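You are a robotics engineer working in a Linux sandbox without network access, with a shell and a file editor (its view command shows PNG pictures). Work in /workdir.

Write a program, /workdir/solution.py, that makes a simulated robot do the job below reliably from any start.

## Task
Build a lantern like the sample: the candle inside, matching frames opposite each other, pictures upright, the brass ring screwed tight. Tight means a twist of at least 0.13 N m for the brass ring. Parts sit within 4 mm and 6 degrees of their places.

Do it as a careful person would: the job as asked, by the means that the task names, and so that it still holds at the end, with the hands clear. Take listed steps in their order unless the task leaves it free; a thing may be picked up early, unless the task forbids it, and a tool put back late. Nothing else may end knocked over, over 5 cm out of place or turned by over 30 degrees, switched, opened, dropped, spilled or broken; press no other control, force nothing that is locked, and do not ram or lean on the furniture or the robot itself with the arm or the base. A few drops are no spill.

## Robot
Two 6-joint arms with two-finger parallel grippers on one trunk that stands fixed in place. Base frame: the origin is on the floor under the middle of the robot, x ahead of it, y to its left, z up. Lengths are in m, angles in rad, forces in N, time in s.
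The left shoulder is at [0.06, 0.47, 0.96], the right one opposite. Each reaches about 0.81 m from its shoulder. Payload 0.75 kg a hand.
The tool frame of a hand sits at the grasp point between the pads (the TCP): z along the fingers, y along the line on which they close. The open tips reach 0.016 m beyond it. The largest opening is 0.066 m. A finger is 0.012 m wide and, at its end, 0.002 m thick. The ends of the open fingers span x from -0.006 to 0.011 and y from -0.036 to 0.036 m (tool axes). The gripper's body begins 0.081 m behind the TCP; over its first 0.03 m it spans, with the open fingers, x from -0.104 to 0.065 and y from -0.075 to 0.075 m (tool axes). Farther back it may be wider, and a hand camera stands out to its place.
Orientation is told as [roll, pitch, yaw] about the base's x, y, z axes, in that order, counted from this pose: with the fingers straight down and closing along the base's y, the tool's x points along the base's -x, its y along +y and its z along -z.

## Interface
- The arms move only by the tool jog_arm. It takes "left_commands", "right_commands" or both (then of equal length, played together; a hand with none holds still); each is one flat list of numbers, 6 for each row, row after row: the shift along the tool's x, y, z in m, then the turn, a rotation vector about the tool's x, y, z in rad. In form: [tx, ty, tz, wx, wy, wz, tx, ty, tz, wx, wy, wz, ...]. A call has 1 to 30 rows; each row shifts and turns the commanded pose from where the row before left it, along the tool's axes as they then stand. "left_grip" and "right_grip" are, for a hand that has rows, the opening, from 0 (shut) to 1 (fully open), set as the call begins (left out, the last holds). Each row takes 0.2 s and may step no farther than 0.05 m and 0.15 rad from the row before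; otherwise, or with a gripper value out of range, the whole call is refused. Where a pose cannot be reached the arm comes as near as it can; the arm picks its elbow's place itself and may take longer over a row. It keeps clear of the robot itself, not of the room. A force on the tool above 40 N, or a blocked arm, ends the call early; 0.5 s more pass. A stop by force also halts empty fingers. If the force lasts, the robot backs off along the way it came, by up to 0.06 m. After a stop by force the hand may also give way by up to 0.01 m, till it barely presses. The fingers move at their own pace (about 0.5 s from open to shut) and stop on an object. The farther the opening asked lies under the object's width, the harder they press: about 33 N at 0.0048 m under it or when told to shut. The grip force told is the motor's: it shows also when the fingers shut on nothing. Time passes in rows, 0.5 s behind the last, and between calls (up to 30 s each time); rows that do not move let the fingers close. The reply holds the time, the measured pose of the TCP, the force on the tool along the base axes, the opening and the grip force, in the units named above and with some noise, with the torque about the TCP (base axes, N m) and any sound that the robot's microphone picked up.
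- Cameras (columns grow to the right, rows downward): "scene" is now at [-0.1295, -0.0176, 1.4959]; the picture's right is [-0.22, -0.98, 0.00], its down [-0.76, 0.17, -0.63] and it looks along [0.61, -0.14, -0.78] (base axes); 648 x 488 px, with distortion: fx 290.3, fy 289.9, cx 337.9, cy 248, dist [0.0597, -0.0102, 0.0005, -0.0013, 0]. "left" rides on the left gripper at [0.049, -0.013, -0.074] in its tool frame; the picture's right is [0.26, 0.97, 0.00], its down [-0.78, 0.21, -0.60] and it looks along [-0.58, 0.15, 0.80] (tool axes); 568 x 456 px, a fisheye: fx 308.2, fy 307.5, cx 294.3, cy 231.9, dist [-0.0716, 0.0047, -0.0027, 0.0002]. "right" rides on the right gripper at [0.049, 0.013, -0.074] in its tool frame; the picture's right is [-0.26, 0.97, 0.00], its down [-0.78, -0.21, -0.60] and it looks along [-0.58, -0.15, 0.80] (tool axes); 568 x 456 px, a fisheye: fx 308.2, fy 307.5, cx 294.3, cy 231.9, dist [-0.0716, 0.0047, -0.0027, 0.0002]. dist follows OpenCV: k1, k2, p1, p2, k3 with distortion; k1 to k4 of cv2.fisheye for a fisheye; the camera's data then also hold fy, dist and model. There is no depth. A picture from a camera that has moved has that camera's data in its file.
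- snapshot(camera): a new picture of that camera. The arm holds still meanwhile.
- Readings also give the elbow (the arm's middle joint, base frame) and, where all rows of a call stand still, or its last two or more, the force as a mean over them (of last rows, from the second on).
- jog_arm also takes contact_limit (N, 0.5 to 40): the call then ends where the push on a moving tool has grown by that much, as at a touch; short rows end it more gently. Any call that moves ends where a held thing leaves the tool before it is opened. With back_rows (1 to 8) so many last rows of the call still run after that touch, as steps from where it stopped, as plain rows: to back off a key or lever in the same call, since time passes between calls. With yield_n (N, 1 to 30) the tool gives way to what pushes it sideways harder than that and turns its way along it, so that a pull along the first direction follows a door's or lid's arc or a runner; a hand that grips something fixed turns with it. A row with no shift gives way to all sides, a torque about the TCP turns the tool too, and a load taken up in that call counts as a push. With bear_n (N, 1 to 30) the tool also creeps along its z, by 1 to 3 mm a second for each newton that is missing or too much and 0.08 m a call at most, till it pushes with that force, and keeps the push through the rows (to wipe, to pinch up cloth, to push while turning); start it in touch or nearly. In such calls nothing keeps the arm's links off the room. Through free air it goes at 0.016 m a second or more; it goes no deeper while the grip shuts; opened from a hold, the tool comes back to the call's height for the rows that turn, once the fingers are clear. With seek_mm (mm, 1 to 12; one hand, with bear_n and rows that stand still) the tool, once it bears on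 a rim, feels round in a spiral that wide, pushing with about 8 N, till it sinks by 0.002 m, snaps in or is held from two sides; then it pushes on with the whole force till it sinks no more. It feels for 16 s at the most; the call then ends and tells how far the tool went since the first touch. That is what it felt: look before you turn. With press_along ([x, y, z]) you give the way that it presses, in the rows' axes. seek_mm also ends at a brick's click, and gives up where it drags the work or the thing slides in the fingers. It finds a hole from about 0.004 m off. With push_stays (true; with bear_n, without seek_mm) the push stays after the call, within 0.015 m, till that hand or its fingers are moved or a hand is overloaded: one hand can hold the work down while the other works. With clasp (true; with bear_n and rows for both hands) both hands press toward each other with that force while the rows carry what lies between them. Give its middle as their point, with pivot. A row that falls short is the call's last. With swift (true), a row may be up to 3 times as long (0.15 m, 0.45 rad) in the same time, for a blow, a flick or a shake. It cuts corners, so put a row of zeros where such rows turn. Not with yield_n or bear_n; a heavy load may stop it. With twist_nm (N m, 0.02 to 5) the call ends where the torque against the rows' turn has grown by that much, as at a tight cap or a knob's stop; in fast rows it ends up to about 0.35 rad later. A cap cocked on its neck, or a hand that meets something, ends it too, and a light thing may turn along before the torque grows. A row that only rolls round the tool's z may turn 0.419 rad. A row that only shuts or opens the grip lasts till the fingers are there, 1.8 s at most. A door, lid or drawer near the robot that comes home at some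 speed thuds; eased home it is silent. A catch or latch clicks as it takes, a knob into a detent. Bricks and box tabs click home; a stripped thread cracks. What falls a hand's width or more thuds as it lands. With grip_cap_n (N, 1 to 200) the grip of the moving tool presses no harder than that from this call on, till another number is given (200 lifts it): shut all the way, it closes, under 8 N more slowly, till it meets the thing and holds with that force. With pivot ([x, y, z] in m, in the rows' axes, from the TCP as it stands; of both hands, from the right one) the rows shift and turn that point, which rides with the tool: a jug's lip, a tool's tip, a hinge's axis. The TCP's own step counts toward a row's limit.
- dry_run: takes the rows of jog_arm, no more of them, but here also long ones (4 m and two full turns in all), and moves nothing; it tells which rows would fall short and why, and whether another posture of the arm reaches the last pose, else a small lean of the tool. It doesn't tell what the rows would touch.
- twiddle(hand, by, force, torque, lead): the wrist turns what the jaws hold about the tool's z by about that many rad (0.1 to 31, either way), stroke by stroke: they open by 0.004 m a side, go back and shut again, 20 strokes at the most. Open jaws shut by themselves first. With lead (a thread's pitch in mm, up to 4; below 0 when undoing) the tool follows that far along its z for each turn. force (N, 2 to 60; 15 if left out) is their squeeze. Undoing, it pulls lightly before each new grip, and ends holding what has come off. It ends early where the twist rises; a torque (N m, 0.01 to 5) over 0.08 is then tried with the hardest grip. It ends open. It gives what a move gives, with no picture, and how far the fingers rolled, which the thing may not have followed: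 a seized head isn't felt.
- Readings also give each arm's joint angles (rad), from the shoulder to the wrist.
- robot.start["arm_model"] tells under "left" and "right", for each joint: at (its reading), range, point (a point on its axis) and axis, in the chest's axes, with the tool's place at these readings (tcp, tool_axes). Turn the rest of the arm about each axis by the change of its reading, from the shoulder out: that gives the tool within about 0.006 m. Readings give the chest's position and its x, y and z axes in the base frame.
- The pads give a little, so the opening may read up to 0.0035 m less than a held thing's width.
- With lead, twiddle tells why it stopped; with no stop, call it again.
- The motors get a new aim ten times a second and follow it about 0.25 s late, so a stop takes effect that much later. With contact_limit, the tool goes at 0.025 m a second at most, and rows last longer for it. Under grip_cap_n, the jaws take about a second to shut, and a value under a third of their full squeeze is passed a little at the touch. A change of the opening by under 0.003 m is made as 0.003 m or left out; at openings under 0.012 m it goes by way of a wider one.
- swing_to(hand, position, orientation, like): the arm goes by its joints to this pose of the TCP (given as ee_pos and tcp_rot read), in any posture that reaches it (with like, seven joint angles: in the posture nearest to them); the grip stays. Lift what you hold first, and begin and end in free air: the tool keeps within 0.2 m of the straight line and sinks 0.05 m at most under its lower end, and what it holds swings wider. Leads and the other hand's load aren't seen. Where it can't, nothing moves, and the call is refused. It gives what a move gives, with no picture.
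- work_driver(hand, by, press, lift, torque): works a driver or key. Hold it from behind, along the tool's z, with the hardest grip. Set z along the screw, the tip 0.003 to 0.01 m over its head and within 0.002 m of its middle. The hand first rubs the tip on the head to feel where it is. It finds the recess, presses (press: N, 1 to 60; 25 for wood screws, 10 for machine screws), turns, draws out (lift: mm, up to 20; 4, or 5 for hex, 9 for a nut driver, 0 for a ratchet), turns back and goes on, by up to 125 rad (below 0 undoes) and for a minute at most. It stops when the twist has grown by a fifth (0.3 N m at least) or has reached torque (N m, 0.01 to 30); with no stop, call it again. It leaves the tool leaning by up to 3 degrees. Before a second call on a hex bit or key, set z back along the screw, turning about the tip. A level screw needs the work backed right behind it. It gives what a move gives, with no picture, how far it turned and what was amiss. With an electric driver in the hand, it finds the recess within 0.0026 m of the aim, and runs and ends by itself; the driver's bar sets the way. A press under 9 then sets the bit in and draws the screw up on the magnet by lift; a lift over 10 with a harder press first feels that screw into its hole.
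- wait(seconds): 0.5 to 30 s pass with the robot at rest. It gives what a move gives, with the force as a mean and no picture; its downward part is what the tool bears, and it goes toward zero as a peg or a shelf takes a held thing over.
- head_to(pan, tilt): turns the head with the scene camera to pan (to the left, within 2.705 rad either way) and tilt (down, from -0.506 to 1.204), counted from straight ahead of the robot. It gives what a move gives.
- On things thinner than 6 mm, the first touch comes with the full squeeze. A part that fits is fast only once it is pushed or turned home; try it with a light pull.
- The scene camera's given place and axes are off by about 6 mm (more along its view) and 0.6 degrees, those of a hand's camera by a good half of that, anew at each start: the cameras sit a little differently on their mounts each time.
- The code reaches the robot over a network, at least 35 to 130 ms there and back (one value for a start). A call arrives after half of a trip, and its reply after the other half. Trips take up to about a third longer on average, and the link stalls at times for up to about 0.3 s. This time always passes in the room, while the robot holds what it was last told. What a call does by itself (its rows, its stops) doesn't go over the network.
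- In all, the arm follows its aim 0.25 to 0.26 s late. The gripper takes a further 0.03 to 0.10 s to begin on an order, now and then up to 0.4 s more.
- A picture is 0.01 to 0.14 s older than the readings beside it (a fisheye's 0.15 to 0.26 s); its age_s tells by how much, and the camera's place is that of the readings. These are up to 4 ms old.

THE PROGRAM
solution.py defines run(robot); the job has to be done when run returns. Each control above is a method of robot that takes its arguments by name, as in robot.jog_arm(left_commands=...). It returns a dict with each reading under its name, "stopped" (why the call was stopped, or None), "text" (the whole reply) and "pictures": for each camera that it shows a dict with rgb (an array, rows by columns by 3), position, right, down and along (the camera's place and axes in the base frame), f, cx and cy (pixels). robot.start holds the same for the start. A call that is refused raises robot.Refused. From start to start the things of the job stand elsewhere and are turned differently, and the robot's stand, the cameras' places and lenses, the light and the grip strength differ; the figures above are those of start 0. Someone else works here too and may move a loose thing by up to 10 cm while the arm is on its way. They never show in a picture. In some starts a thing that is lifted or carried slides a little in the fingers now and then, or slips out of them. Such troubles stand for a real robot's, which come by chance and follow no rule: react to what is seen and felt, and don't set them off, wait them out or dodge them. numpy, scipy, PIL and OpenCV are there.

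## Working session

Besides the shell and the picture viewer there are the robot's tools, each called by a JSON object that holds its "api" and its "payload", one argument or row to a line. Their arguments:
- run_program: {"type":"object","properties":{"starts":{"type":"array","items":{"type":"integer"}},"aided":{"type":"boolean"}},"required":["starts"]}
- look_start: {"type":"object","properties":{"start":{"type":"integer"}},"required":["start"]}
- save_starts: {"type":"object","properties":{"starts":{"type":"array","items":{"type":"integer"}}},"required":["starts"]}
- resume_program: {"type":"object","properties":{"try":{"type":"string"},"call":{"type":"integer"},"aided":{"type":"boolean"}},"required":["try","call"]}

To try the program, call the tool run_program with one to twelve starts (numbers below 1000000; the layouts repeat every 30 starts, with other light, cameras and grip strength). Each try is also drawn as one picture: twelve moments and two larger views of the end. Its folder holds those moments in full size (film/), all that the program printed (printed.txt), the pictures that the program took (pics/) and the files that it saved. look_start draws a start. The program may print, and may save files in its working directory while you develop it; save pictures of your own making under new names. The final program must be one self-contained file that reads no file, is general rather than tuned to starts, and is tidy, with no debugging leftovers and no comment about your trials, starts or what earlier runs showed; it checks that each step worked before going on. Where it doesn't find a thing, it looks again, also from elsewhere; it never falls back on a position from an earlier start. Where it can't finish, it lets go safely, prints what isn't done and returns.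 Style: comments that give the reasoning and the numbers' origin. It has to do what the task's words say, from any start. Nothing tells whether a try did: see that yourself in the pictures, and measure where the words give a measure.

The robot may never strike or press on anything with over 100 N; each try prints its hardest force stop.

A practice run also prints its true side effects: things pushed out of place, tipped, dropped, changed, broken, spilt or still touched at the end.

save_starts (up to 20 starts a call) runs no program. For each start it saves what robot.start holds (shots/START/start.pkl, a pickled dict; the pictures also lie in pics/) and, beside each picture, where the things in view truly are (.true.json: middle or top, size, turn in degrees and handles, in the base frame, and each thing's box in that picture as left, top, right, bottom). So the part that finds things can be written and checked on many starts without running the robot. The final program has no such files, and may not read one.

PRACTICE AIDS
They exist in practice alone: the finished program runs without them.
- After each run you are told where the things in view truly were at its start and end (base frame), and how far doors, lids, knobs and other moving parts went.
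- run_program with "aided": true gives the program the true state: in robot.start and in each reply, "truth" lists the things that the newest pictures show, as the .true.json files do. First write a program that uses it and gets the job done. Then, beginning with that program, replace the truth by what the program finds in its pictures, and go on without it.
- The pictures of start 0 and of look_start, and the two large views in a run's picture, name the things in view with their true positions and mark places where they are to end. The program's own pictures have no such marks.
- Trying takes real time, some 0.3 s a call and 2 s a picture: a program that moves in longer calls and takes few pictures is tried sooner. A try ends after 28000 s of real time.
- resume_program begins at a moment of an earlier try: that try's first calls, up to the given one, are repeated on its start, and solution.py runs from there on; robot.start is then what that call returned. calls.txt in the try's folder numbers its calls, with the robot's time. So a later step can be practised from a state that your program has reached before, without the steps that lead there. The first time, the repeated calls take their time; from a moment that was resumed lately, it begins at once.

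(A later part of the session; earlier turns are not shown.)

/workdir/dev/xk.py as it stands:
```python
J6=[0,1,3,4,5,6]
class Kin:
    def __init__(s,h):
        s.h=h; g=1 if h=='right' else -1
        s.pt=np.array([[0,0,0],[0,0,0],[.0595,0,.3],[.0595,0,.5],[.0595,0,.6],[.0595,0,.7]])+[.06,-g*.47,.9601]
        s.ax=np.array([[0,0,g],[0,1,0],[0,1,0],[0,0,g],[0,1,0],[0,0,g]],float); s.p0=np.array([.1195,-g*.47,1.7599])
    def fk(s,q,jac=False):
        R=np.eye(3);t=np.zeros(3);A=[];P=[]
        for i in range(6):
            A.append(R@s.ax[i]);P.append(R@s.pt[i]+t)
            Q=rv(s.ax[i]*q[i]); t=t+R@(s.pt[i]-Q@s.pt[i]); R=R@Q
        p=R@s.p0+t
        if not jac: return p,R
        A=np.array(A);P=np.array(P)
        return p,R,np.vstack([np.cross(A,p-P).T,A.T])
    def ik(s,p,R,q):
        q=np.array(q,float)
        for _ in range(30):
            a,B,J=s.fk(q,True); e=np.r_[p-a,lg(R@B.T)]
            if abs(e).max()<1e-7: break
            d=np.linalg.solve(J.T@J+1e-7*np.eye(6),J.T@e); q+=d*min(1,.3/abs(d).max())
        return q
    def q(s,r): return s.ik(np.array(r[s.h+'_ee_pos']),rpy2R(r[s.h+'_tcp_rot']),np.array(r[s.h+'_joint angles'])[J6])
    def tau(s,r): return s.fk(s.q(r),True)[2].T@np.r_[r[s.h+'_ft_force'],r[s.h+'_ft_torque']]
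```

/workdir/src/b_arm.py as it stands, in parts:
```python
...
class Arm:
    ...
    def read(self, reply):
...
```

{"api": "run_program", "payload": {
  "starts": [0,3,8,2],
  "aided": true
}}

```text
start 0: the program ran to its end; ended at 202 s after 171 calls; force stops 0; side effects: none; picture: runs/008_start0/film.png
truly, at the start (base frame, m): lantern base middle [0.422, -0.083, 0.763], turned 156.0 degrees; square post middle [0.377, 0.089, 0.815], turned -82.0 degrees; tree frame middle [0.365, 0.181, 0.814], turned -82.0 degrees; square post middle [0.429, 0.096, 0.815], turned -82.0 degrees; tree frame middle [0.416, 0.188, 0.814], turned -82.0 degrees; square post middle [0.48, 0.103, 0.815], turned -82.0 degrees; star frame middle [0.468, 0.195, 0.814], turned -82.0 degrees; square post middle [0.532, 0.11, 0.815], turned -82.0 degrees; star frame middle [0.52, 0.202, 0.814], turned -82.0 degrees; cream candle middle [0.471, -0.267, 0.786], turned -91.0 degrees; lantern roof middle [0.43, -0.392, 0.789], turned -91.0 degrees; brass ring middle [0.391, -0.266, 0.78], turned -91.0 degrees; slotted board middle [0.447, 0.157, 0.759], turned -82.0 degrees; masking tape scrap middle [0.593, 0.171, 0.752], turned -155.0 degrees; lantern parts tray middle [0.43, -0.352, 0.755], turned -91.0 degrees
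truly, at the end (base frame, m): lantern base middle [0.422, -0.083, 0.763], turned 156.0 degrees; square post middle [0.377, 0.089, 0.815], turned -82.0 degrees; tree frame middle [0.365, 0.181, 0.814], turned -82.0 degrees; square post middle [0.429, 0.096, 0.815], turned -82.0 degrees; tree frame middle [0.416, 0.188, 0.814], turned -82.0 degrees; square post middle [0.48, 0.103, 0.815], turned -82.0 degrees; star frame middle [0.468, 0.195, 0.814], turned -82.0 degrees; square post middle [0.532, 0.11, 0.815], turned -82.0 degrees; star frame middle [0.52, 0.202, 0.814], turned -82.0 degrees; cream candle middle [0.471, -0.267, 0.786], turned -91.0 degrees; lantern roof middle [0.43, -0.392, 0.789], turned -91.0 degrees; brass ring middle [0.391, -0.266, 0.78], turned -91.0 degrees; slotted board middle [0.447, 0.157, 0.759], turned -82.0 degrees; masking tape scrap middle [0.593, 0.171, 0.752], turned -155.0 degrees; masking tape strip middle [0.682, 0.313, 0.762], its own corners [[0.618, 0.341, 0.75], [0.745, 0.331, 0.751], [0.745, 0.331, 0.774], [0.618, 0.341, 0.773]], 17% lying open; masking tape roll middle [0.69, 0.355, 0.762], turned -70.0 degrees
truly, parts that move: lower right frame tab turns from 0 (shut) to 100 (open) degrees: -0 at the start, -0 to -0 on the way, -0 at the end; bottom right frame tab turns from 0 (shut) to 100 (open) degrees: -0 at the start, -0 to -0 on the way, -0 at the end; lower left frame tab turns from 0 (shut) to 100 (open) degrees: 92 at the start, 92 to 92 on the way, 92 at the end
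right 0 miss 12.2 3.4 5 [-0.37 18.69 11.6   0.09 -2.09  0.77] [ 2.05 19.94 10.23  3.24  4.4   4.08]
right 0 miss 4.4 2.4 5 [-1.15 25.63 15.61  1.66 -6.63 -2.  ] [ 3.05 24.54 17.01  1.95  9.62  3.34]
right 2 miss 4.5 0.7 3 [ 0.42 25.11  2.31 -4.39  2.77  1.17] [ 0.96 18.28 11.58  1.93  3.83  1.21]
right 2 miss 3.0 1.7 5 [-1.85 17.3   7.64  5.   -0.22 -6.35] [ 1.74 19.25  5.73  1.03  0.27  2.21]
right 0 miss 1.2 1.8 5 [ 1.   18.95  6.78 -6.27  3.1   1.88] [ 2.47 17.22  4.43  4.3   1.26  1.28]
right 2 miss 0.5 0.5 0 [-0.27 20.37  6.75 -0.53  2.53 -3.53] [ 2.25 17.06  4.43  3.25  1.33  1.96]
right 1 miss 2.4 0.6 3 [ 0.86 26.    5.1   1.54  2.75  3.53] [ 1.88 18.48  4.82  1.18  2.18  4.68]
left 2 miss 17.6 2.0 5 [ 0.48 24.21 11.19 -2.13 -1.81  3.77] [ 2.53 22.94  4.79  2.07  1.93  2.54]
left 7 miss 2.6 0.6 3 [-0.67 20.73 16.16 -0.72 -1.24  2.26] [ 2.25 22.19  5.33  2.22  3.88  2.41]
left 2 miss 1.4 0.5 3 [ 0.38 21.91  6.39 -3.06  2.75  3.99] [ 3.69 22.36  5.43  4.69  3.96  3.17]
left 2 miss 3.3 1.7 5 [-0.26 23.59  8.63  4.1   0.34  1.93] [ 2.47 22.21  3.97  2.95  1.66  3.3 ]
left 0 miss 1.0 1.3 5 [-0.   28.82  4.53 -1.48  2.62  7.06] [ 3.55 19.96  2.07  5.55  0.    7.01]
left 2 miss 2.3 1.6 5 [-0.52 28.4  10.17 -0.27  3.51  0.69] [ 3.57 23.04  8.65  5.3   4.83  4.68]
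left 2 miss 2.3 1.2 5 [ 0.1  24.16 11.67  1.34 -4.08  0.65] [ 3.17 20.94  4.95  3.18  2.16  2.95]
real 89.3623559474945
0.0659
0.04
0.016
0.0

start 3: the program ran to its end; ended at 125 s after 106 calls; force stops 0; side effects: none; picture: runs/008_start3/film.png
truly, at the start (base frame, m): lantern base middle [0.311, -0.165, 0.763], turned 167.0 degrees; square post middle [0.259, 0.002, 0.815], turned -92.0 degrees; tree frame middle [0.263, 0.094, 0.814], turned -92.0 degrees; square post middle [0.311, 0.0, 0.815], turned -92.0 degrees; tree frame middle [0.315, 0.092, 0.814], turned -92.0 degrees; square post middle [0.363, -0.003, 0.815], turned -92.0 degrees; star frame middle [0.367, 0.09, 0.814], turned -92.0 degrees; square post middle [0.415, -0.005, 0.815], turned -92.0 degrees; star frame middle [0.419, 0.088, 0.814], turned -92.0 degrees; cream candle middle [0.4, -0.312, 0.786], turned -175.0 degrees; lantern roof middle [0.338, -0.441, 0.789], turned -89.0 degrees; brass ring middle [0.286, -0.32, 0.764], turned 47.0 degrees; slotted board middle [0.339, 0.056, 0.759], turned -92.0 degrees; lantern parts tray middle [0.337, -0.401, 0.755], turned -89.0 degrees; masking tape scrap middle [0.476, -0.418, 0.751], turned 131.0 degrees; masking tape scrap middle [0.493, 0.121, 0.752], turned -155.0 degrees
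truly, at the end (base frame, m): lantern base middle [0.311, -0.165, 0.763], turned 167.0 degrees; square post middle [0.259, 0.002, 0.815], turned -92.0 degrees; tree frame middle [0.263, 0.094, 0.814], turned -92.0 degrees; square post middle [0.311, 0.0, 0.815], turned -92.0 degrees; tree frame middle [0.315, 0.092, 0.814], turned -92.0 degrees; square post middle [0.363, -0.003, 0.815], turned -92.0 degrees; star frame middle [0.367, 0.09, 0.814], turned -92.0 degrees; square post middle [0.415, -0.005, 0.815], turned -92.0 degrees; star frame middle [0.419, 0.088, 0.814], turned -92.0 degrees; cream candle middle [0.4, -0.312, 0.786], turned -175.0 degrees; lantern roof middle [0.338, -0.441, 0.789], turned -89.0 degrees; brass ring middle [0.286, -0.32, 0.764], turned 47.0 degrees; lantern parts tray middle [0.337, -0.401, 0.755], turned -89.0 degrees; masking tape scrap middle [0.476, -0.418, 0.751], turned 131.0 degrees; slotted board middle [0.339, 0.056, 0.759], turned -92.0 degrees; sample lantern middle [0.322, -0.629, 0.877], turned -92.0 degrees
truly, parts that move: lower right frame tab turns from 0 (shut) to 100 (open) degrees: -0 at the start, -0 to -0 on the way, -0 at the end; lower left frame tab turns from 0 (shut) to 100 (open) degrees: 92 at the start, 92 to 92 on the way, 92 at the end
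right 0 miss 4.4 0.7 5 [-3.63 13.27  4.56  0.35  1.82 -0.61] [ 4.61 13.57  7.77  1.98  5.34  1.87]
right 0 miss 2.5 0.6 5 [ 1.04 19.15  5.22 -0.19 -1.55  0.93] [ 3.63 17.71  7.98  1.48  2.33  0.33]
right 3 miss 2.7 0.6 3 [ 4.21 14.05  5.09 -4.1  -0.64  2.75] [ 5.4  11.79  6.39  0.02  3.92  2.23]
right 3 miss 1.4 1.0 5 [ 2.16 12.01  4.6   6.1  -1.65 -2.04] [ 2.98 13.74  5.8   0.81  1.66  1.04]
right 0 miss 3.1 0.4 5 [-5.5   8.85  7.59  6.59  0.89 -8.82] [ 3.48 12.78  6.93  2.66  2.2   2.12]
right 2 miss 1.9 2.4 5 [-2.49 11.87  1.47 -5.79 10.58  1.19] [ 2.46 14.5   8.15  1.81  2.54  1.88]
right 1 miss 2.6 0.6 3 [-2.01 17.11  5.8   0.17  2.   -3.03] [ 2.8  17.04  8.89  0.53  3.7   0.58]
left 2 miss 15.9 0.7 5 [-1.47 28.32  0.79  1.23  4.5  -1.29] [ 2.2  16.99  5.18  1.36  3.69  5.31]
left 8 miss 2.4 0.6 4 [-0.24 32.06 -3.98  0.92  2.9  -0.92] [ 2.04 21.15 10.85  1.12  9.74  2.96]
left 2 miss 2.5 0.7 1 [ 2.26 28.47  4.81 -5.1   1.77  1.71] [ 2.45 21.55 11.84  1.9   9.82  3.51]
left 3 miss 1.3 3.9 5 [-0.87 27.55 -2.25  6.59 10.6  -2.41] [ 3.08 16.67  2.8   4.37  7.22  1.23]
left 0 miss 1.6 0.6 3 [ 0.39 26.2   2.75 -1.65  7.27  5.43] [ 3.52 18.5   3.32  7.5   4.74  7.48]
left 3 miss 1.7 0.6 5 [ 0.1  29.14  5.67  0.41  5.49  3.51] [ 1.56 20.36  4.89  3.1   4.26  5.51]
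left 2 miss 1.7 0.6 1 [ 0.02 24.51 10.34  0.33 -0.41  3.15] [ 1.57 20.88  5.42  2.34  5.44  5.07]
real 91.68007349967957

start 8: the program ran to its end; ended at 126 s after 114 calls; force stops 0; side effects: none; picture: runs/008_start8/film.png
truly, at the start (base frame, m): lantern base middle [0.524, 0.001, 0.763], turned -135.0 degrees; square post middle [0.416, 0.221, 0.815], turned -97.0 degrees; tree frame middle [0.428, 0.314, 0.814], turned -97.0 degrees; square post middle [0.468, 0.215, 0.815], turned -97.0 degrees; tree frame middle [0.48, 0.307, 0.814], turned -97.0 degrees; square post middle [0.52, 0.208, 0.815], turned -97.0 degrees; star frame middle [0.531, 0.3, 0.814], turned -97.0 degrees; square post middle [0.571, 0.202, 0.815], turned -97.0 degrees; star frame middle [0.583, 0.294, 0.814], turned -97.0 degrees; cream candle middle [0.522, -0.183, 0.786], turned -84.0 degrees; lantern roof middle [0.496, -0.311, 0.789], turned -84.0 degrees; brass ring middle [0.451, -0.185, 0.764], turned -16.0 degrees; slotted board middle [0.501, 0.269, 0.759], turned -97.0 degrees; lantern parts tray middle [0.492, -0.272, 0.755], turned -84.0 degrees
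truly, at the end (base frame, m): lantern base middle [0.524, 0.001, 0.763], turned -135.0 degrees; square post middle [0.416, 0.221, 0.815], turned -97.0 degrees; tree frame middle [0.428, 0.314, 0.814], turned -97.0 degrees; square post middle [0.468, 0.215, 0.815], turned -97.0 degrees; tree frame middle [0.48, 0.307, 0.814], turned -97.0 degrees; square post middle [0.52, 0.208, 0.815], turned -97.0 degrees; star frame middle [0.531, 0.3, 0.814], turned -97.0 degrees; square post middle [0.571, 0.202, 0.815], turned -97.0 degrees; star frame middle [0.583, 0.294, 0.814], turned -97.0 degrees; cream candle middle [0.522, -0.183, 0.786], turned -84.0 degrees; lantern roof middle [0.496, -0.311, 0.789], turned -84.0 degrees; brass ring middle [0.451, -0.185, 0.764], turned -16.0 degrees; slotted board middle [0.501, 0.269, 0.759], turned -97.0 degrees; lantern parts tray middle [0.492, -0.272, 0.755], turned -84.0 degrees; sample lantern middle [0.524, -0.516, 0.877], turned -97.0 degrees
truly, parts that move: bottom right frame tab turns from 0 (shut) to 100 (open) degrees: -0 at the start, -0 to -0 on the way, -0 at the end; lower right frame tab turns from 0 (shut) to 100 (open) degrees: -0 at the start, -0 to -0 on the way, -0 at the end
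right 2 miss 16.9 3.2 5 [ 3.53 34.62 -8.44 -2.14  6.78  2.66] [ 1.57 22.21  7.8   1.85  3.94  1.69]
right 7 miss 1.4 1.2 5 [ 3.3  29.17  1.06 -5.08  1.23  2.45] [ 1.45 22.65  8.7   1.4   3.32  1.34]
right 2 miss 3.0 3.4 5 [-1.3  28.05  7.39 -4.46  0.85 -1.18] [ 1.41 23.25  7.79  3.23  3.56  4.69]
right 2 miss 1.8 2.0 5 [ 0.86 30.88  3.21  1.5   4.33 -1.5 ] [ 2.39 20.66  5.85  2.49  3.83  2.59]
right 0 miss 2.0 0.6 2 [-0.34 24.55  9.97  2.58 -0.55 -4.88] [ 2.84 21.61  5.48  1.83  1.99  0.62]
right 2 miss 1.6 4.0 5 [-1.5  27.01 -0.68 -0.04  7.14 -1.37] [ 1.98 19.75  6.65  1.11  2.15  2.55]
right 2 miss 3.0 2.5 5 [ 0.32 33.56 -2.66  0.95  4.03 -1.56] [ 1.6  25.79 14.    3.    0.    0.93]
left 2 miss 16.7 0.5 3 [ 1.38 19.28 16.52  0.14 -5.8  -1.04] [ 1.47 22.58 10.33  3.22  0.89  2.2 ]
left 7 miss 2.6 0.8 5 [ 0.88 24.09  8.45 -0.94  1.57  0.85] [ 1.83 21.22  7.86  3.21  2.84  2.54]
left 2 miss 3.6 1.0 5 [-0.31 25.92 10.43 -1.66  0.76  1.14] [ 1.96 21.29  5.64  3.75  3.33  1.11]
left 2 miss 0.8 0.6 3 [-1.1  23.7  11.74  1.87  1.24  0.68] [ 2.59 19.28  2.12  4.2   4.35  4.31]
left 0 miss 3.0 1.2 5 [ 1.98 24.82  5.5  -3.03  0.99  8.24] [ 2.76 18.78  2.65  6.    2.38  5.91]
left 2 miss 4.4 0.4 5 [ 2.22 26.62 18.82 -1.17 -6.01 -1.36] [ 2.98 20.95 10.11  5.34  5.54  4.76]
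left 2 miss 1.5 1.5 5 [ 2.24 25.03 12.77  0.79 -5.61  3.43] [ 3.01 20.43  6.55  2.52  5.58  4.57]
real 94.41247081756592

start 2: the program ran to its end; ended at 127 s after 115 calls; force stops 0; side effects: none; picture: runs/008_start2/film.png
truly, at the start (base frame, m): lantern base middle [0.346, -0.104, 0.763], turned 64.0 degrees; square post middle [0.28, 0.079, 0.815], turned -91.0 degrees; tree frame middle [0.282, 0.172, 0.814], turned -91.0 degrees; square post middle [0.332, 0.078, 0.815], turned -91.0 degrees; tree frame middle [0.334, 0.171, 0.814], turned -91.0 degrees; square post middle [0.384, 0.077, 0.815], turned -91.0 degrees; star frame middle [0.386, 0.17, 0.814], turned -91.0 degrees; square post middle [0.436, 0.077, 0.815], turned -91.0 degrees; star frame middle [0.438, 0.17, 0.814], turned -91.0 degrees; cream candle middle [0.357, -0.262, 0.786], turned -102.0 degrees; lantern roof middle [0.351, -0.391, 0.789], turned -88.0 degrees; brass ring middle [0.461, -0.294, 0.759], turned 176.0 degrees; lantern parts tray middle [0.349, -0.351, 0.755], turned -88.0 degrees; masking tape scrap middle [0.476, -0.368, 0.751], turned 131.0 degrees; slotted board middle [0.359, 0.136, 0.759], turned -91.0 degrees; craft spatula middle [0.676, -0.194, 0.77], turned 26.0 degrees
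truly, at the end (base frame, m): lantern base middle [0.346, -0.104, 0.763], turned 64.0 degrees; square post middle [0.28, 0.079, 0.815], turned -91.0 degrees; tree frame middle [0.282, 0.172, 0.814], turned -91.0 degrees; square post middle [0.332, 0.078, 0.815], turned -91.0 degrees; tree frame middle [0.334, 0.171, 0.814], turned -91.0 degrees; square post middle [0.384, 0.077, 0.815], turned -91.0 degrees; star frame middle [0.386, 0.17, 0.814], turned -91.0 degrees; square post middle [0.436, 0.077, 0.815], turned -91.0 degrees; star frame middle [0.438, 0.17, 0.814], turned -91.0 degrees; cream candle middle [0.357, -0.262, 0.786], turned -102.0 degrees; lantern roof middle [0.351, -0.391, 0.789], turned -88.0 degrees; brass ring middle [0.461, -0.294, 0.759], turned 176.0 degrees; lantern parts tray middle [0.349, -0.351, 0.755], turned -88.0 degrees; slotted board middle [0.359, 0.136, 0.759], turned -91.0 degrees; masking tape scrap middle [0.476, -0.368, 0.751], turned 131.0 degrees; masking tape scrap middle [0.493, 0.171, 0.752], turned -155.0 degrees
truly, parts that move: bottom right frame tab turns from 0 (shut) to 100 (open) degrees: -0 at the start, -0 to -0 on the way, -0 at the end; lower right frame tab turns from 0 (shut) to 100 (open) degrees: -0 at the start, -0 to -0 on the way, -0 at the end
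right 0 miss 10.7 0.8 5 [-2.18 16.25  8.27 -1.75 -1.44 -0.54] [ 3.23 15.8   5.16  2.36  4.22  2.44]
right 0 miss 2.5 1.3 5 [-1.03 24.46 10.    0.35  0.72 -0.4 ] [ 2.85 20.97  9.45  2.33  2.74  2.96]
right 2 miss 5.0 1.3 5 [ 0.32 18.81  2.47 -0.1   2.76 -1.57] [ 3.53 15.69  7.08  1.92  2.35  6.87]
right 2 miss 2.0 1.0 5 [-2.   17.26  5.36  3.51 -2.83 -1.09] [ 4.55 15.52  7.69  1.31  3.46  1.69]
right 0 miss 3.0 1.6 5 [ -5.16  13.26   5.63   6.98   7.27 -11.62] [ 3.61 14.84  7.22  5.34  3.65  7.5 ]
right 2 miss 0.8 0.4 4 [-1.64 17.41  4.92 -0.63  4.8   0.6 ] [ 3.47 15.82  6.21  2.12  4.01  2.91]
right 1 miss 2.3 0.5 3 [ 2.33 20.83  1.68  1.44  2.69  2.86] [ 2.72 17.22  8.16  5.28  3.13  4.79]
left 1 miss 17.1 4.3 5 [ 1.05 32.19 -2.72 -1.28  8.44  2.97] [ 2.9  23.21  6.13  1.85  1.03  3.01]
left 6 miss 3.0 1.1 5 [-0.05 26.52 10.07  1.24 -1.26  0.15] [ 3.17 18.97  3.97  1.26  1.32  2.24]
left 2 miss 2.5 0.6 4 [ 0.89 28.51  3.61 -3.38  2.1   1.7 ] [ 2.22 19.72  4.69  1.03  2.41  2.47]
left 2 miss 1.9 3.4 5 [-1.08 25.32  5.55  3.9  -0.5   0.29] [ 2.2  19.71 10.12  2.17  9.35  2.25]
left 0 miss 2.1 0.6 5 [-1.44 21.47  6.48 -0.25  4.58  0.15] [ 2.44 20.04  6.99  2.5   5.7   4.24]
left 1 miss 2.8 4.0 5 [-0.95 31.12 -3.31 -3.53  3.84  1.11] [ 2.19 23.68  6.03  2.83  2.01  3.81]
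left 2 miss 1.2 0.7 3 [-0.6  31.13  3.17 -0.68  2.35  2.54] [ 2.76 22.74  7.18  2.32  2.63  3.43]
real 93.72961711883545
```

```bash
ls /workdir/runs
```

```text
003_start0
004_start0
005_start0
006_start0
007_start0
008_start0
008_start2
008_start3
008_start8
```

```bash
cd /workdir
cat > tmp/t.py <<'E'
import pickle,numpy as np
np.set_printoptions(precision=1,suppress=True,linewidth=200,formatter={'float':lambda x:f'{x:6.1f}'})
st,L=pickle.load(open('runs/008_start8/log.pkl','rb'))
n=0
for name,k,r,s in L[:48]:
    h='right'; a=s[h]
    if name=='snapshot': print(); continue
    rows=len(k.get(h+'_commands',[]))//6
    print(f"{name[:4]} {rows:2d} cmd-aim",-a['lag']*1e3,'q-aim',(a['q']-a['aim'])*1e3,'q-cmd',(a['q']-a['aim']+a['lag'])*1e3)
E
python3 tmp/t.py
```

```text
swin  0 cmd-aim [  -0.0   -0.0   -0.0   -0.0   -0.0   -0.0] q-aim [   0.0    0.9   -1.6    0.0    0.0    0.0] q-cmd [   0.0    0.9   -1.6    0.0    0.0    0.0]
swin  0 cmd-aim [  -0.0   -0.0   -0.0   -0.0   -0.0   -0.0] q-aim [-431.5 -432.5  594.3   -2.0 -140.0 -929.0] q-cmd [-431.5 -432.5  594.3   -2.0 -140.0 -929.0]

wait  0 cmd-aim [  -0.0   -0.0   -0.0   -0.0   -0.0   -0.0] q-aim [   1.8   29.1   -2.6   -2.0    6.9    2.7] q-cmd [   1.8   29.1   -2.6   -2.0    6.9    2.7]

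jog_ 10 cmd-aim [   3.0   20.0   -7.0    3.0    4.0   -3.0] q-aim [   2.4   24.2    9.4    2.5    3.7    2.1] q-cmd [  -0.6    4.2   16.4   -0.5   -0.3    5.1]
jog_  2 cmd-aim [  -4.9  -39.4  -16.4   -4.9   -6.9   -5.1] q-aim [   0.8   18.4  -21.9   -8.5    9.7   -0.9] q-cmd [   5.7   57.7   -5.5   -3.6   16.7    4.2]
jog_  2 cmd-aim [  -5.6  -57.7   11.3    2.2  -16.3    1.8] q-aim [  -1.8   -1.5   -8.1   -4.5    2.7    4.1] q-cmd [   3.8   56.2  -19.4   -6.7   19.0    2.3]
jog_  2 cmd-aim [   1.0   -3.6   19.2    5.3  -18.0   -4.8] q-aim [   2.7    8.9    2.1    0.5   -3.3    2.1] q-cmd [   1.7   12.5  -17.2   -4.8   14.8    6.9]
jog_  2 cmd-aim [  -5.0  -58.2   -1.9    5.3    0.2   -6.1] q-aim [  -0.6   -2.9   -4.8    3.5    7.7   -2.9] q-cmd [   4.4   55.3   -2.8   -1.8    7.5    3.2]
jog_  2 cmd-aim [  -0.8  -10.5   18.8    2.9  -17.7   -1.6] q-aim [   1.8    2.5    4.0    3.5  -11.3   -0.9] q-cmd [   2.6   13.1  -14.8    0.6    6.4    0.7]
wait  0 cmd-aim [  -0.8  -10.5   18.8    2.9  -17.7   -1.6] q-aim [   2.0    0.4    9.5    3.5  -13.3   -0.9] q-cmd [   2.8   10.9   -9.3    0.6    4.4    0.7]

jog_  2 cmd-aim [  -5.1  -12.4    0.6    0.3  -10.7   -1.0] q-aim [  -1.4   -3.0    8.4    2.6   -4.4    0.6] q-cmd [   3.7    9.4    7.7    2.3    6.3    1.6]
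jog_  2 cmd-aim [  -1.4   -9.6   -6.1   -1.5   -0.7   -4.6] q-aim [  -0.9    6.4   -5.9   -3.4    2.6   -3.4] q-cmd [   0.6   16.1    0.2   -1.9    3.3    1.2]
jog_  2 cmd-aim [  -0.8  -58.1   14.6    4.2   -8.4   -0.5] q-aim [   1.7   -2.9    4.5    0.6   -2.4   -1.4] q-cmd [   2.5   55.2  -10.0   -3.6    6.0   -0.9]
jog_  2 cmd-aim [  -4.5  -13.5   -3.6    0.3   -2.0    0.4] q-aim [   0.9   -4.1    4.1   -4.4   -2.4    1.6] q-cmd [   5.4    9.4    7.7   -4.6   -0.4    1.2]
jog_  2 cmd-aim [  -5.1  -10.6   -6.2    4.9   -0.5   -2.4] q-aim [  -0.6   -3.5    3.4   -1.4   -2.4    1.6] q-cmd [   4.5    7.1    9.6   -6.3   -1.9    4.0]
jog_  2 cmd-aim [  -5.1   -8.4   -8.1    5.7    0.8   -3.5] q-aim [  -1.0   -3.2    3.1   -1.4   -2.4    0.6] q-cmd [   4.1    5.2   11.2   -7.1   -3.2    4.1]
wait  0 cmd-aim [  -5.1   -8.4   -8.1    5.7    0.8   -3.5] q-aim [  -0.8   -4.1    4.1   -1.4   -2.4    0.6] q-cmd [   4.2    4.3   12.2   -7.1   -3.2    4.1]

jog_  7 cmd-aim [  -4.8   -6.5   -9.8    6.5   -4.6   -3.8] q-aim [  -2.2   -4.4    7.3   -4.7    3.8    6.1] q-cmd [   2.5    2.1   17.1  -11.2    8.4    9.9]
jog_  2 cmd-aim [  -0.2   -2.1  -17.0   10.8   -8.2   -9.4] q-aim [   0.6   -2.2    7.0    2.3   -7.2   -2.9] q-cmd [   0.8   -0.0   24.0   -8.5    1.0    6.6]
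jog_  2 cmd-aim [  -0.2   -0.6  -21.4    6.0    2.7   -4.2] q-aim [   0.7    6.5   -5.9    2.3   -0.2   -2.9] q-cmd [   0.9    7.1   15.5   -3.7   -2.9    1.4]
jog_  2 cmd-aim [  -2.8  -50.5    1.1    4.0    2.7   -1.8] q-aim [  -2.1    0.9    4.8    2.3    1.8   -7.9] q-cmd [   0.7   51.4    3.7   -1.7   -0.9   -6.1]
jog_  2 cmd-aim [  -0.1  -51.4  -18.2    2.6   -3.8    2.9] q-aim [  -2.2   -0.1   -3.0    2.3    1.8   -2.9] q-cmd [  -2.2   51.3   15.2   -0.3    5.6   -5.7]
jog_  2 cmd-aim [   1.5  -51.4   -2.9    1.4   -5.1    4.4] q-aim [  -2.2   -1.6   -4.8    0.3   -1.2   -2.9] q-cmd [  -3.7   49.8   -2.0   -1.1    3.9   -7.3]
wait  0 cmd-aim [   1.5  -51.4   -2.9    1.4   -5.1    4.4] q-aim [  -2.2   -1.9   -5.5    0.3   -1.2   -2.9] q-cmd [  -3.7   49.5   -2.6   -1.1    3.9   -7.3]

jog_ 12 cmd-aim [   2.7   -4.8  -15.2    1.2    2.7    5.9] q-aim [   0.9    1.6   -2.7    6.0   -1.8   -3.5] q-cmd [  -1.8    6.4   12.5    4.7   -4.5   -9.3]
jog_  2 cmd-aim [  -0.7  -52.6    2.4   -4.3    4.4    9.1] q-aim [   1.9   -3.4   -0.1    4.0    7.2    6.5] q-cmd [   2.6   49.2   -2.5    8.2    2.8   -2.5]
jog_  2 cmd-aim [  -2.4   -6.4    2.4   -6.6   -6.4   -4.1] q-aim [   1.7    4.4   -2.3   -1.0    5.2   -2.5] q-cmd [   4.1   10.8   -4.8    5.6   11.6    1.6]
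jog_  2 cmd-aim [  -3.4  -50.3    2.5    1.9  -11.1    5.4] q-aim [   0.7    1.5    2.6    4.0   -1.8    1.5] q-cmd [   4.1   51.8    0.1    2.1    9.3   -3.9]
jog_  2 cmd-aim [  -3.8  -51.4  -13.5   -6.5   -0.0   -2.3] q-aim [  -0.8    0.3   -5.4   -3.0    2.2   -2.5] q-cmd [   2.9   51.6    8.1    3.5    2.2   -0.2]
jog_  2 cmd-aim [   1.3  -51.4    1.8   -1.0  -10.5    5.0] q-aim [  -0.4   -1.2   -1.3   -3.0   -3.8    1.5] q-cmd [  -1.6   50.2   -3.1   -2.0    6.7   -3.5]
wait  0 cmd-aim [   1.3  -51.4    1.8   -1.0  -10.5    5.0] q-aim [  -0.2   -0.7   -3.2   -3.0   -4.8    1.5] q-cmd [  -1.4   50.7   -5.0   -2.0    5.7   -3.5]

jog_  7 cmd-aim [  -3.2  -51.5    2.6    1.0   -8.2   -1.1] q-aim [  -0.6   -5.9    8.5   -6.3  -14.4    3.7] q-cmd [   2.7   45.6    5.9   -7.3   -6.2    4.8]
jog_  2 cmd-aim [   1.9   -5.5  -15.7    6.8   10.3   -4.5] q-aim [  -1.6   -3.7    3.2   12.7    6.6  -15.3] q-cmd [  -3.6    1.8   18.9    5.9   -3.7  -10.7]
jog_  2 cmd-aim [   3.3   -1.9  -18.8   -5.6    4.5    8.7] q-aim [   0.3    1.4   -5.1   -1.3    8.6    3.7] q-cmd [  -3.1    3.3   13.7    4.2    4.1   -5.0]
wait  0 cmd-aim [   3.3   -1.9  -18.8   -5.6    4.5    8.7] q-aim [   1.0    0.7   -2.8   -3.3    6.6    5.7] q-cmd [  -2.4    2.6   15.9    2.2    2.1   -3.0]

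jog_ 12 cmd-aim [  -2.5   -2.9  -15.5   -0.8    2.5    5.5] q-aim [   0.7   -2.4    5.1   -5.9    0.2   -0.2] q-cmd [   3.2    0.6   20.5   -5.1   -2.3   -5.7]
jog_  2 cmd-aim [  -3.1   -0.6  -20.4    4.7    2.5    5.5] q-aim [  -2.1    4.6   -8.3    3.1    5.2    2.8] q-cmd [   1.1    5.2   12.2   -1.6    2.7   -2.7]
jog_  2 cmd-aim [   3.6  -46.7   -4.4   -1.8   -1.6    4.4] q-aim [   2.1   -0.8    4.6   -0.9   -3.8    4.8] q-cmd [  -1.5   45.9    9.0    0.9   -2.2    0.4]
jog_  2 cmd-aim [  -2.2   -3.6  -15.5    2.9    3.0    0.2] q-aim [  -2.1    1.3    3.5    5.1   -3.8    0.8] q-cmd [   0.1    4.9   19.1    2.2   -6.8    0.6]
jog_  2 cmd-aim [   2.3  -46.2  -17.9   -2.2    5.7   -0.3] q-aim [  -2.1   -1.5  -12.7   -0.9   16.2    0.8] q-cmd [  -4.4   44.7    5.2    1.3   10.5    1.1]
jog_  2 cmd-aim [   3.6   -4.2   -5.6   -0.0   -2.7   -0.7] q-aim [   0.3    3.9  -17.5   -1.9    9.2    0.8] q-cmd [  -3.3    8.1  -11.9   -1.8   11.9    1.5]
```

```bash
cd /workdir && cat > tmp/t.py <<'E'
import pickle,numpy as np,sys
exec(open('dev/xlib.py').read()+open('dev/xk.py').read())
np.set_printoptions(precision=1,suppress=True,linewidth=200,formatter={'float':lambda x:f'{x:6.1f}'})
import cv2
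im=np.full((900,1350,3),255,np.uint8)
for ri,(run,h) in enumerate([('008_start8','right'),('008_start0','left')]):
  st,L=pickle.load(open(f'runs/{run}/log.pkl','rb'))
  K=Kin(h); sg=np.array([1,1,1,1,1,1]) if h=='right' else np.array([-1,1,1,-1,1,-1])
  D=[]
  for name,k,r,s in L[3:]:
    if h+'_commands' not in k: continue
    a=s[h]; D.append(np.r_[(a['q']-a['aim']+a['lag'])*1e3,K.tau(r)*sg])
  D=np.array(D)
  for j in range(6):
    x,y=D[:,j],D[:,6+j]; p=np.polyfit(x,y,1); print(run,j,'kp',round(p[0]*1e3,1),'corr',np.corrcoef(x,y)[0,1].round(2),'tau sd',y.std().round(3),'lag sd',x.std().round(1))
    for u,v in zip(x,y):
        cv2.circle(im,(int(j%3*450+225+(u-x.mean())/x.std()*70),int(j//3*450+225-(v-y.mean())/y.std()*70)),3,(255*ri,0,255*(1-ri)),-1)
cv2.imwrite('tmp/a.png',im)
E
python3 tmp/t.py
```

```text
008_start8 0 kp 77.4 corr 0.34 tau sd 0.627 lag sd 2.8
008_start8 1 kp -4.4 corr -0.09 tau sd 1.093 lag sd 22.6
008_start8 2 kp 152.3 corr 0.74 tau sd 2.507 lag sd 12.1
008_start8 3 kp 9.6 corr 0.29 tau sd 0.158 lag sd 4.7
008_start8 4 kp -91.5 corr -0.32 tau sd 1.86 lag sd 6.5
008_start8 5 kp 0.7 corr 0.14 tau sd 0.025 lag sd 4.7
008_start0 0 kp 69.0 corr 0.43 tau sd 0.479 lag sd 3.0
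008_start0 1 kp -5.6 corr -0.13 tau sd 0.87 lag sd 20.2
008_start0 2 kp 112.4 corr 0.53 tau sd 2.136 lag sd 10.1
008_start0 3 kp 3.6 corr 0.12 tau sd 0.139 lag sd 4.9
008_start0 4 kp -108.9 corr -0.43 tau sd 1.671 lag sd 6.6
008_start0 5 kp -0.4 corr -0.12 tau sd 0.023 lag sd 6.2
```

```bash
cd /workdir && cat dev/e3.py; cut -c1-150 runs/005_start0/printed.txt | awk 'NR%1==0' | sed -n '1,12p;40,75p'
```

```text
def run(robot):
    x=X(robot); h='right'; K=Kin(h)
    try:
        x.move('left',[0.3,0.3,1.02],R0)
        p0=np.array([0.40,-0.12,0.90])
        r=x.call('swing_to',hand=h,position=list(p0),orientation=[0,0,0]); print(r['text'].split('chest')[0][-700:])
        x.cmd[h]=(p0,R0)
        q0=K.ik(p0,R0,K.q(r))
        def go(q,tag,hold=1):
            p,R=K.fk(q); rows=x.rows(h,p,R)+[[0]*6]*hold
            r1=x.call('jog_arm',right_commands=[float(v) for w in rows for v in w]); x.cmd[h]=(p,R)
            r=x.call('wait',seconds=0.6)
            print('@',tag,((q-q0)*1000).round(1),((K.q(r1)-q0)*1000).round(1),((K.q(r)-q0)*1000).round(1),K.tau(r).round(2))
        go(q0,'start')
        for j,(st,n) in enumerate([(.001,10),(.004,10),(.002,10),(.002,8),(.002,8),(.002,8)]):
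            for s in list(range(1,n+1))+list(range(n-1,-n-1,-1))+list(range(-n+1,1)):
                go(q0+np.eye(6)[j]*st*s,j)
    finally: x.save()
left t 2.2 cmd [0.3  0.3  1.02] err mm [ 1.5 -1.9 -3.5] rot deg [-0.1138  0.5158 -0.1714] F [5.1, -4.0, 1.2] pics []
time_s: 3.4
left_ee_pos: [0.3008, 0.2998, 1.0158]
left_tcp_rot: [-0.002, 0.012, -0.002]
left_ft_force: [5.0, -3.3, 2.0]
left_ft_torque: [0.13, 0.11, -0.01]
left_gripper_width: 0.0659
left_finger_force: 0.0
left_joint angles: [0.609, -0.192, 0.0, 1.932, 0.009, 1.412, 0.606]
left_elbow: [0.061, 0.469, 1.2659]
right_ee_pos: [0.3982, -0.12, 0.8988]
right_tcp_rot: [-0.007, 0.003, 0.0]
@ 0 [0. 0. 0. 0. 0. 0.] [ 5.5 11.4 10.1 -4.2 -4.4  1.8] [ 5.4 11.4 10.8 -4.2 -5.1  2.6] [ 0.05 -0.21 -0.73 -0.   -0.47  0.  ]
@ 0 [-1.  0.  0.  0.  0.  0.] [ 5.1 11.2 10.7 -4.2 -4.9  2.3] [ 5.1 11.4 10.8 -4.2 -5.1  2.3] [ 0.07 -0.13  0.14 -0.02  0.17  0.01]
@ 0 [-2.  0.  0.  0.  0.  0.] [ 3.8 11.4 10.3 -4.2 -4.7  1. ] [ 3.2 10.4 11.8 -3.4 -5.9  2.2] [-0.29  0.18  0.82 -0.14  0.51  0.  ]
@ 0 [-3.  0.  0.  0.  0.  0.] [ 2.6 10.5 12.  -3.5 -6.1  1.6] [ 2.  11.  11.4 -2.  -4.7  0.6] [ 0.58 -0.56 -0.88  0.18 -0.41 -0.01]
@ 0 [-4.  0.  0.  0.  0.  0.] [-0.4 11.6 11.5 -2.  -5.4  0.1] [-0.5 12.  10.7 -2.7 -4.3  2.3] [-0.06  0.01  0.04 -0.08  0.03 -0.01]
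@ 0 [-5.  0.  0.  0.  0.  0.] [-0.9 11.9 11.3 -2.7 -4.8  1.9] [-1.2 11.7 12.4 -2.7 -5.7  1.6] [-0.22 -0.94 -0.98 -0.13 -0.3  -0.03]
@ 0 [-6.  0.  0.  0.  0.  0.] [-1.2 11.7 12.4 -2.7 -5.7  1.6] [-0.9 11.4 13.5 -2.7 -6.5  1.9] [ 0.41 -0.27 -0.    0.14  0.14  0.  ]
@ 0 [-7.  0.  0.  0.  0.  0.] [-1.9 11.6 13.2 -2.7 -6.4  1.8] [-2.1 12.  12.9 -2.7 -6.5  1.7] [-0.03 -0.52 -0.08 -0.01  0.22 -0.  ]
@ 0 [-8.  0.  0.  0.  0.  0.] [-3.1 12.  12.2 -4.1 -5.8  3.1] [-3.2 12.2 11.8 -4.1 -5.6  3. ] [ 0.3  -0.11  0.11  0.09  0.13 -0.02]
@ 0 [-9.  0.  0.  0.  0.  0.] [-3.2 12.2 11.8 -4.1 -5.6  3. ] [-3.2 12.2 11.8 -4.1 -5.6  3. ] [ 0.12  0.16  0.15  0.01  0.04 -0.02]
@ 0 [-10.   0.   0.   0.   0.   0.] [-3.4 12.  12.2 -4.1 -5.8  2.8] [-3.5 12.3 12.  -4.1 -5.9  2.7] [ 0.28  0.04  0.04  0.1   0.04 -0.01]
@ 0 [-9.  0.  0.  0.  0.  0.] [-3.5 12.3 12.  -4.1 -5.9  2.7] [-3.5 12.3 12.  -4.1 -5.9  2.7] [0.48 0.39 0.58 0.18 0.28 0.01]
@ 0 [-8.  0.  0.  0.  0.  0.] [-3.5 12.4 12.1 -4.1 -6.1  2.7] [-3.7 12.2 12.5 -4.2 -6.3  2.6] [-0.02 -0.13 -0.1  -0.02  0.    0.02]
@ 0 [-7.  0.  0.  0.  0.  0.] [-4.3 13.3 11.1 -2.7 -4.5  1.5] [-4.3 12.9 12.1 -2.7 -5.1  1.5] [ 0.03 -0.18 -0.6   0.02 -0.35 -0.  ]
@ 0 [-6.  0.  0.  0.  0.  0.] [-4.3 12.9 12.1 -2.7 -5.1  1.5] [-4.1 13.3 11.8 -2.7 -5.2  1.6] [ 0.2   0.04  0.29  0.06  0.22 -0.06]
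@ 0 [-5.  0.  0.  0.  0.  0.] [-3.4 13.  12.2 -2.6 -5.4  2.3] [-3.5 12.9 12.8 -2.6 -5.8  2.2] [ 0.04  0.   -0.32 -0.03 -0.18 -0.05]
@ 0 [-4.  0.  0.  0.  0.  0.] [-1.2 13.9 11.1 -2.6 -2.3  3.5] [-0.8 13.  12.  -3.4 -4.4  3.2] [-0.42  0.32  1.26 -0.2   0.71  0.  ]
@ 0 [-3.  0.  0.  0.  0.  0.] [-0.9 12.6 12.2 -2.6 -5.   2.8] [-0.6 13.  11.2 -2.6 -4.4  3.1] [-0.5   0.07  1.23 -0.23  0.84 -0.02]
@ 0 [-2.  0.  0.  0.  0.  0.] [ 1.  13.1 10.6 -2.6 -3.9  4.7] [ 1.1 13.  11.2 -2.6 -4.3  4.8] [-0.08 -0.07  0.21 -0.11  0.2  -0.02]
@ 0 [-1.  0.  0.  0.  0.  0.] [ 1.4 13.  11.1 -2.6 -4.3  5.1] [ 1.7 13.2 11.3 -2.6 -4.6  5.4] [ 0.01  0.02  0.23 -0.03  0.18  0.  ]
@ 0 [0. 0. 0. 0. 0. 0.] [ 1.5 14.  10.2 -1.  -3.   5.7] [ 2.4 14.  10.2 -1.  -3.   6.6] [ 0.2  -0.45 -0.39  0.   -0.08 -0.07]
@ 1 [0. 4. 0. 0. 0. 0.] [ 2.8 14.4  9.9 -1.7 -2.3  7.3] [ 3.1 14.5 10.1 -1.8 -2.6  5.6] [-0.19 -0.03  0.01 -0.11  0.07 -0.02]
@ 1 [0. 8. 0. 0. 0. 0.] [ 2.7 14.9 10.   0.4 -5.1  6.4] [ 3.  15.5  9.3  0.5 -2.2  6.7] [ 0.04 -0.46  0.21 -0.06  0.26 -0.02]
@ 1 [ 0. 12.  0.  0.  0.  0.] [ 3.  15.7  9.5  0.5 -2.5  6.7] [ 2.8 15.3 11.2  0.5 -3.8  6.5] [ 0.14 -1.03 -0.62  0.    0.06 -0.01]
@ 1 [ 0. 16.  0.  0.  0.  0.] [ 2.8 15.3 12.6  0.4 -8.   6.6] [ 2.7 14.9 14.3  0.4 -9.4  6.5] [-0.13 -1.3  -1.19 -0.1  -0.23 -0.02]
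@ 1 [ 0. 20.  0.  0.  0.  0.] [ 2.4 17.7 16.5  0.6 -7.4  5. ] [ 1.8 18.9 15.2  2.1 -5.9  4. ] [ 0.   -0.26  0.79  0.01  0.66  0.03]
@ 1 [ 0. 24.  0.  0.  0.  0.] [ 2.2 20.4 14.9  0.6 -5.6  4.8] [ 2.2 20.2 16.2  0.6 -6.7  4.8] [ 0.14 -0.98 -0.51  0.08  0.14 -0.  ]
@ 1 [ 0. 28.  0.  0.  0.  0.] [ 2.5 28.7 15.3  0.8 -4.3  4.8] [ 2.5 29.1 14.4  0.8 -4.   4.8] [ 0.5  -0.06  1.61  0.21  1.18  0.03]
@ 1 [ 0. 32.  0.  0.  0.  0.] [ 1.9 32.4 12.8  0.9 -2.7  4.2] [ 1.9 33.  12.1  0.9 -2.7  4.2] [ 0.19  0.12  1.4   0.09  1.08 -0.01]
@ 1 [ 0. 36.  0.  0.  0.  0.] [  1.9  31.8  17.6   0.8 -12.6   5.3] [  2.4  33.5  16.8   0.9 -10.7   6.7] [-0.3  -0.99 -1.1  -0.13 -0.33  0.01]
@ 1 [ 0. 40.  0.  0.  0.  0.] [ 2.4 39.5 16.7 -0.3 -5.2  6.9] [ 2.4 39.6 16.8 -0.3 -5.5  6.9] [-0.02 -0.06  0.75 -0.03  0.59 -0.02]
@ 1 [ 0. 36.  0.  0.  0.  0.] [ 2.1 39.7 17.   0.4 -5.1  6.3] [ 2.1 39.7 17.   0.4 -5.1  6.3] [ 0.23 -0.16  1.13  0.1   0.85  0.01]
@ 1 [ 0. 32.  0.  0.  0.  0.] [ 2.2 39.9 16.6  0.4 -4.9  6.4] [ 2.1 40.2 16.2  0.4 -4.7  6.3] [-0.07  0.44  1.1  -0.07  0.63 -0.01]
@ 1 [ 0. 28.  0.  0.  0.  0.] [ 1.9 41.4 11.6  1.2  2.1  5.8] [ 1.9 41.9 10.8  1.2  2.4  5.8] [ 0.22  1.06  2.61  0.02  1.42 -0.05]
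@ 1 [ 0. 24.  0.  0.  0.  0.] [ 2.  40.  14.   1.1 -4.5  6. ] [ 1.9 40.3 13.   1.1 -3.8  6. ] [ 0.78  0.04  0.09  0.32  0.15 -0.  ]
@ 1 [ 0. 20.  0.  0.  0.  0.] [ 1.9 40.3 13.   1.1 -3.8  6. ] [ 1.9 40.2 12.9  1.1 -3.6  6. ] [ 0.1  -0.12 -0.4   0.11 -0.31  0.03]
```

```bash
cd /workdir && cat > tmp/t.py <<'E'
import pickle,numpy as np,sys
st,L=pickle.load(open('runs/005_start0/log.pkl','rb'))
h='right'
J=lambda r:np.round(np.delete(r[h+'_joint angles'],2)*1000).astype(int)
W=[r for n,k,r in L if n=='wait']; q0=J(W[0])
print(q0)
for j,(a,b) in enumerate([(1,41),(41,81),(81,121),(121,153),(153,185),(185,217)]):
    print('stepping joint',j)
    for i in range(6): print(' '.join(f'{(J(r)-q0)[i]:3d}' for r in W[a:b]))
E
python3 tmp/t.py
```

```text
[ 803  527 1354   -2 1267  803]
stepping joint 0
  0   0   0   0   0   2   3   7   7   7   7   7   7   7   7   3   3   3   3   2   2   0   0  -4  -4  -4  -5  -7  -7  -7  -7  -7  -7  -7  -5  -5  -4  -2  -2   0
  2   2   2   4   4   4   4   5   5   5   7   7   7   7   9   9   9   9   9   9   9   9   9   9   9  11  11  11  11  11  11  11  11  11  11  11  11  12  12  12
  2   2   4   4   4   6   7   7   7   7   7   6   6   6   6   6   7   7   7   7   7   7   7   7   9   9   9   9   9   9   9   7   9   9   9   7   7   7   7   7
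  0   0   0   0   0   0   0   0  -1  -1  -1  -1  -1  -1  -1  -1  -1  -1  -1  -1  -1  -1  -1  -1   0   0   0   0   0   0   0   0   0   0   0   0   0   0   0   0
  0  -2  -2  -2  -3  -3  -5  -5  -5  -5  -3  -3  -3  -3  -3  -5  -5  -5  -5  -5  -5  -5  -5  -5  -5  -5  -5  -5  -5  -5  -5  -5  -7  -7  -7  -3  -3  -3  -3  -3
  0   0   0   0   0   0   0   2   2   2   0   0  -2  -2  -2  -2  -2  -2  -2  -2  -2  -2  -2  -2  -2  -2  -2  -2  -2  -2  -2  -2  -2  -2  -2  -2  -2   0   0   2
stepping joint 1
  0   0   0   0   0   0   0  -2  -2  -2  -2  -2  -2  -2  -2  -2  -2  -2   0   0   0   0   0   0   0   0   0  -2  -2   0   0   0   0   0   2   2   2   2   2   0
 12  12  12  12  18  19  26  30  32  37  38  38  38  38  38  38  38  37  37  35  35  33  32  25  18  18  11   9   2   0  -2  -2  -2  -3  -3  -3  -2  -2  -2   4
  7   7   9  11  11  11  11  11  14  14  14  13   9   9   9   7   6   6   7   7   7   6   6   6   6   6   6   6   6   6   6   6   4   6   6   4   6   2   2   4
  0   4   4   4   4   4   4   4   4   4   4   4   4   4   4   4   4   5   2   2   2   2   2   5   0   0   4   4   4   4   4   4   4   4   0   0   0   2   2   2
 -3  -5  -5  -9  -5  -5  -3  -3 -12  -7  -5  -5   0  -3  -3  -2   0   0  -2  -5  -5   2   2   2   0   2  -2   0  -5  -3  -3  -5   0  -5  -5  -3  -7   2   0  -2
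  2   2   2   2   2   2   2   2   2   2   2   2   2   2   2   2   2   2   2   2   2   2   2   2   2   2   2   2   0   0   0   2   2   2   3   3   3   3   2   2
stepping joint 2
  0   0   0   0   0   0   0   0   0   0   0   0   0   0   0   0   0   0   0   0   0   0   0   0   0   0   0   0   0   0   0   0   0   0  -2  -2  -2  -2  -2  -2
  4   4   4   5   5   5   5   5   5   7   7   7   7   7   9   9   9   9   9   9   9   9   9  11  11  11  11  11  11  11  11  11  11  11  11  11  11  11  11  11
  4   7  14  16  16  16  18  21  23  30  30  28  28  28  27  20  21  21  21  16  11   6   4   4  -1  -3  -8 -10 -10 -10 -10  -8  -7  -3  -3   2   4   7   7  11
  2   2   2   2   2   4   4   5   4   4   4   4   4   4   4   4   4   4   4   4   4   4   4   2   2   2   2   2   2   2   2   2   2   2   2   2   2   2   2   4
 -2  -2  -7  -9  -9  -7  -7  -7  -7 -10  -9  -9  -9  -9  -9  -2  -9 -10  -9  -5  -2   0  -5  -5  -2   0   4   0   0   0  -2  -5  -5  -7  -7  -7  -9  -9  -7  -7
  2   2   2   2   0   2   2   2   0   0   2   2   2   2   2   0   0   0   0   0   0   0   0   0   0   0   0   0   0   0   0   0   0   0   0   0   0   0   0   0
stepping joint 3
 -2   0   0   0   0   0   0   0   0   0   0  -2  -2  -2  -2  -2  -2  -2  -2  -2  -2  -2  -2  -2  -2  -2  -2  -2   0   0   0   0
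 11  11  11  11  11  11  11  11  11  11  11  11  11  11  11  11  11  11  11  11  11  11  11  11  11  11  11  11  11  11  12  12
  9   9   9   9   9  11  11  11  13  13  13  13  13  13  13  14  14  14  14  14  14  14  13  13  11  11  11   9   9   9   7   7
  4   4   4   4  12  12  12  12  12  12  12  12   9   9   9   5   5   0   0  -3  -3  -8  -8  -8  -8  -8  -8  -8  -8  -3  -1   2
 -7  -7  -7  -7  -5  -5  -5  -5  -5  -7  -7  -7  -7  -7  -7  -9  -9  -9  -9  -9  -9  -9  -9  -7  -7  -7  -7  -7  -7  -2   2   2
  0   0   0   0   0   0   0   0   0   0   0  -2  -2  -2  -2  -2  -2  -2  -2  -2  -2  -2  -2  -2  -2  -2  -2  -2  -2  -4  -4  -4
stepping joint 4
  0   0   0   0  -2  -2  -2  -2  -2  -2  -2  -2  -2  -2   0   0   0   0   0   0   0   0   0   0   0   0   0   0   0   0   0   0
 12  12  12  12  11  11  11  11  11  11  11  11  11  11  11  11  11  11  12  12  11  11  12  11  11  11  11  11  11  11  11  11
  7   7   7   9  11  11  11  13  13  11  11  11  11  11   9   9   9   9   9   9   9   9   9   9   9   9  11  13  14  14  14  14
  2   2   2   2   2   2   2   2   4   4   4   4   4   4   4   4   4   2   2   2   2   2   2   2   2   2   2   2   2   2   2   4
  2   2   2   2   2   2   2   5   5   5   5   7   2   2   2   2  -3  -5  -5  -5 -14 -14 -14 -17 -19 -19 -19 -19 -19 -17 -16 -14
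 -4  -4  -4  -4  -4  -4  -4  -4  -4  -4  -4  -4  -4  -4  -4  -4  -4  -4  -4  -4  -4  -4  -4  -4  -4  -4  -4  -4  -4  -4  -4  -4
stepping joint 5
  0  -2  -2  -2  -2  -2  -2  -2  -2  -2  -2  -2  -2  -2  -2  -2  -2  -2   0   0   0   0   0   0   0   0   0   0  -2  -2  -2  -2
 11  11  11  12  12  12  12  12  12  12  12  12  12  12  12  12  12  14  14  14  14  14  14  14  14  14  14  14  14  14  14  14
 14  13  11   9   9   7   6   6   7   7   6   6   7   7   6   6   6   4   4   4   2   2   2   2   2   2   2   2   4   6  11  11
  4   4   4   4   4   4   4   4   4   4   4   4   4   0   0   0   0   0   0   0   0   0   0   2   2   2   2   2   5   5   5   2
-12  -7  -5  -5  -5   0   0   0   0  -2  -2  -2  -2  -3  -2  -2  -2   0   2   2   2   2   4   4   4   4   4   4  -2  -3  -5  -3
 -4   0   0   0   2   5   5   5   5   5   7   7   7   3   3   3  -2  -2  -2  -2  -7  -7  -7 -12 -12 -12 -12 -12 -12 -11 -11  -2
```

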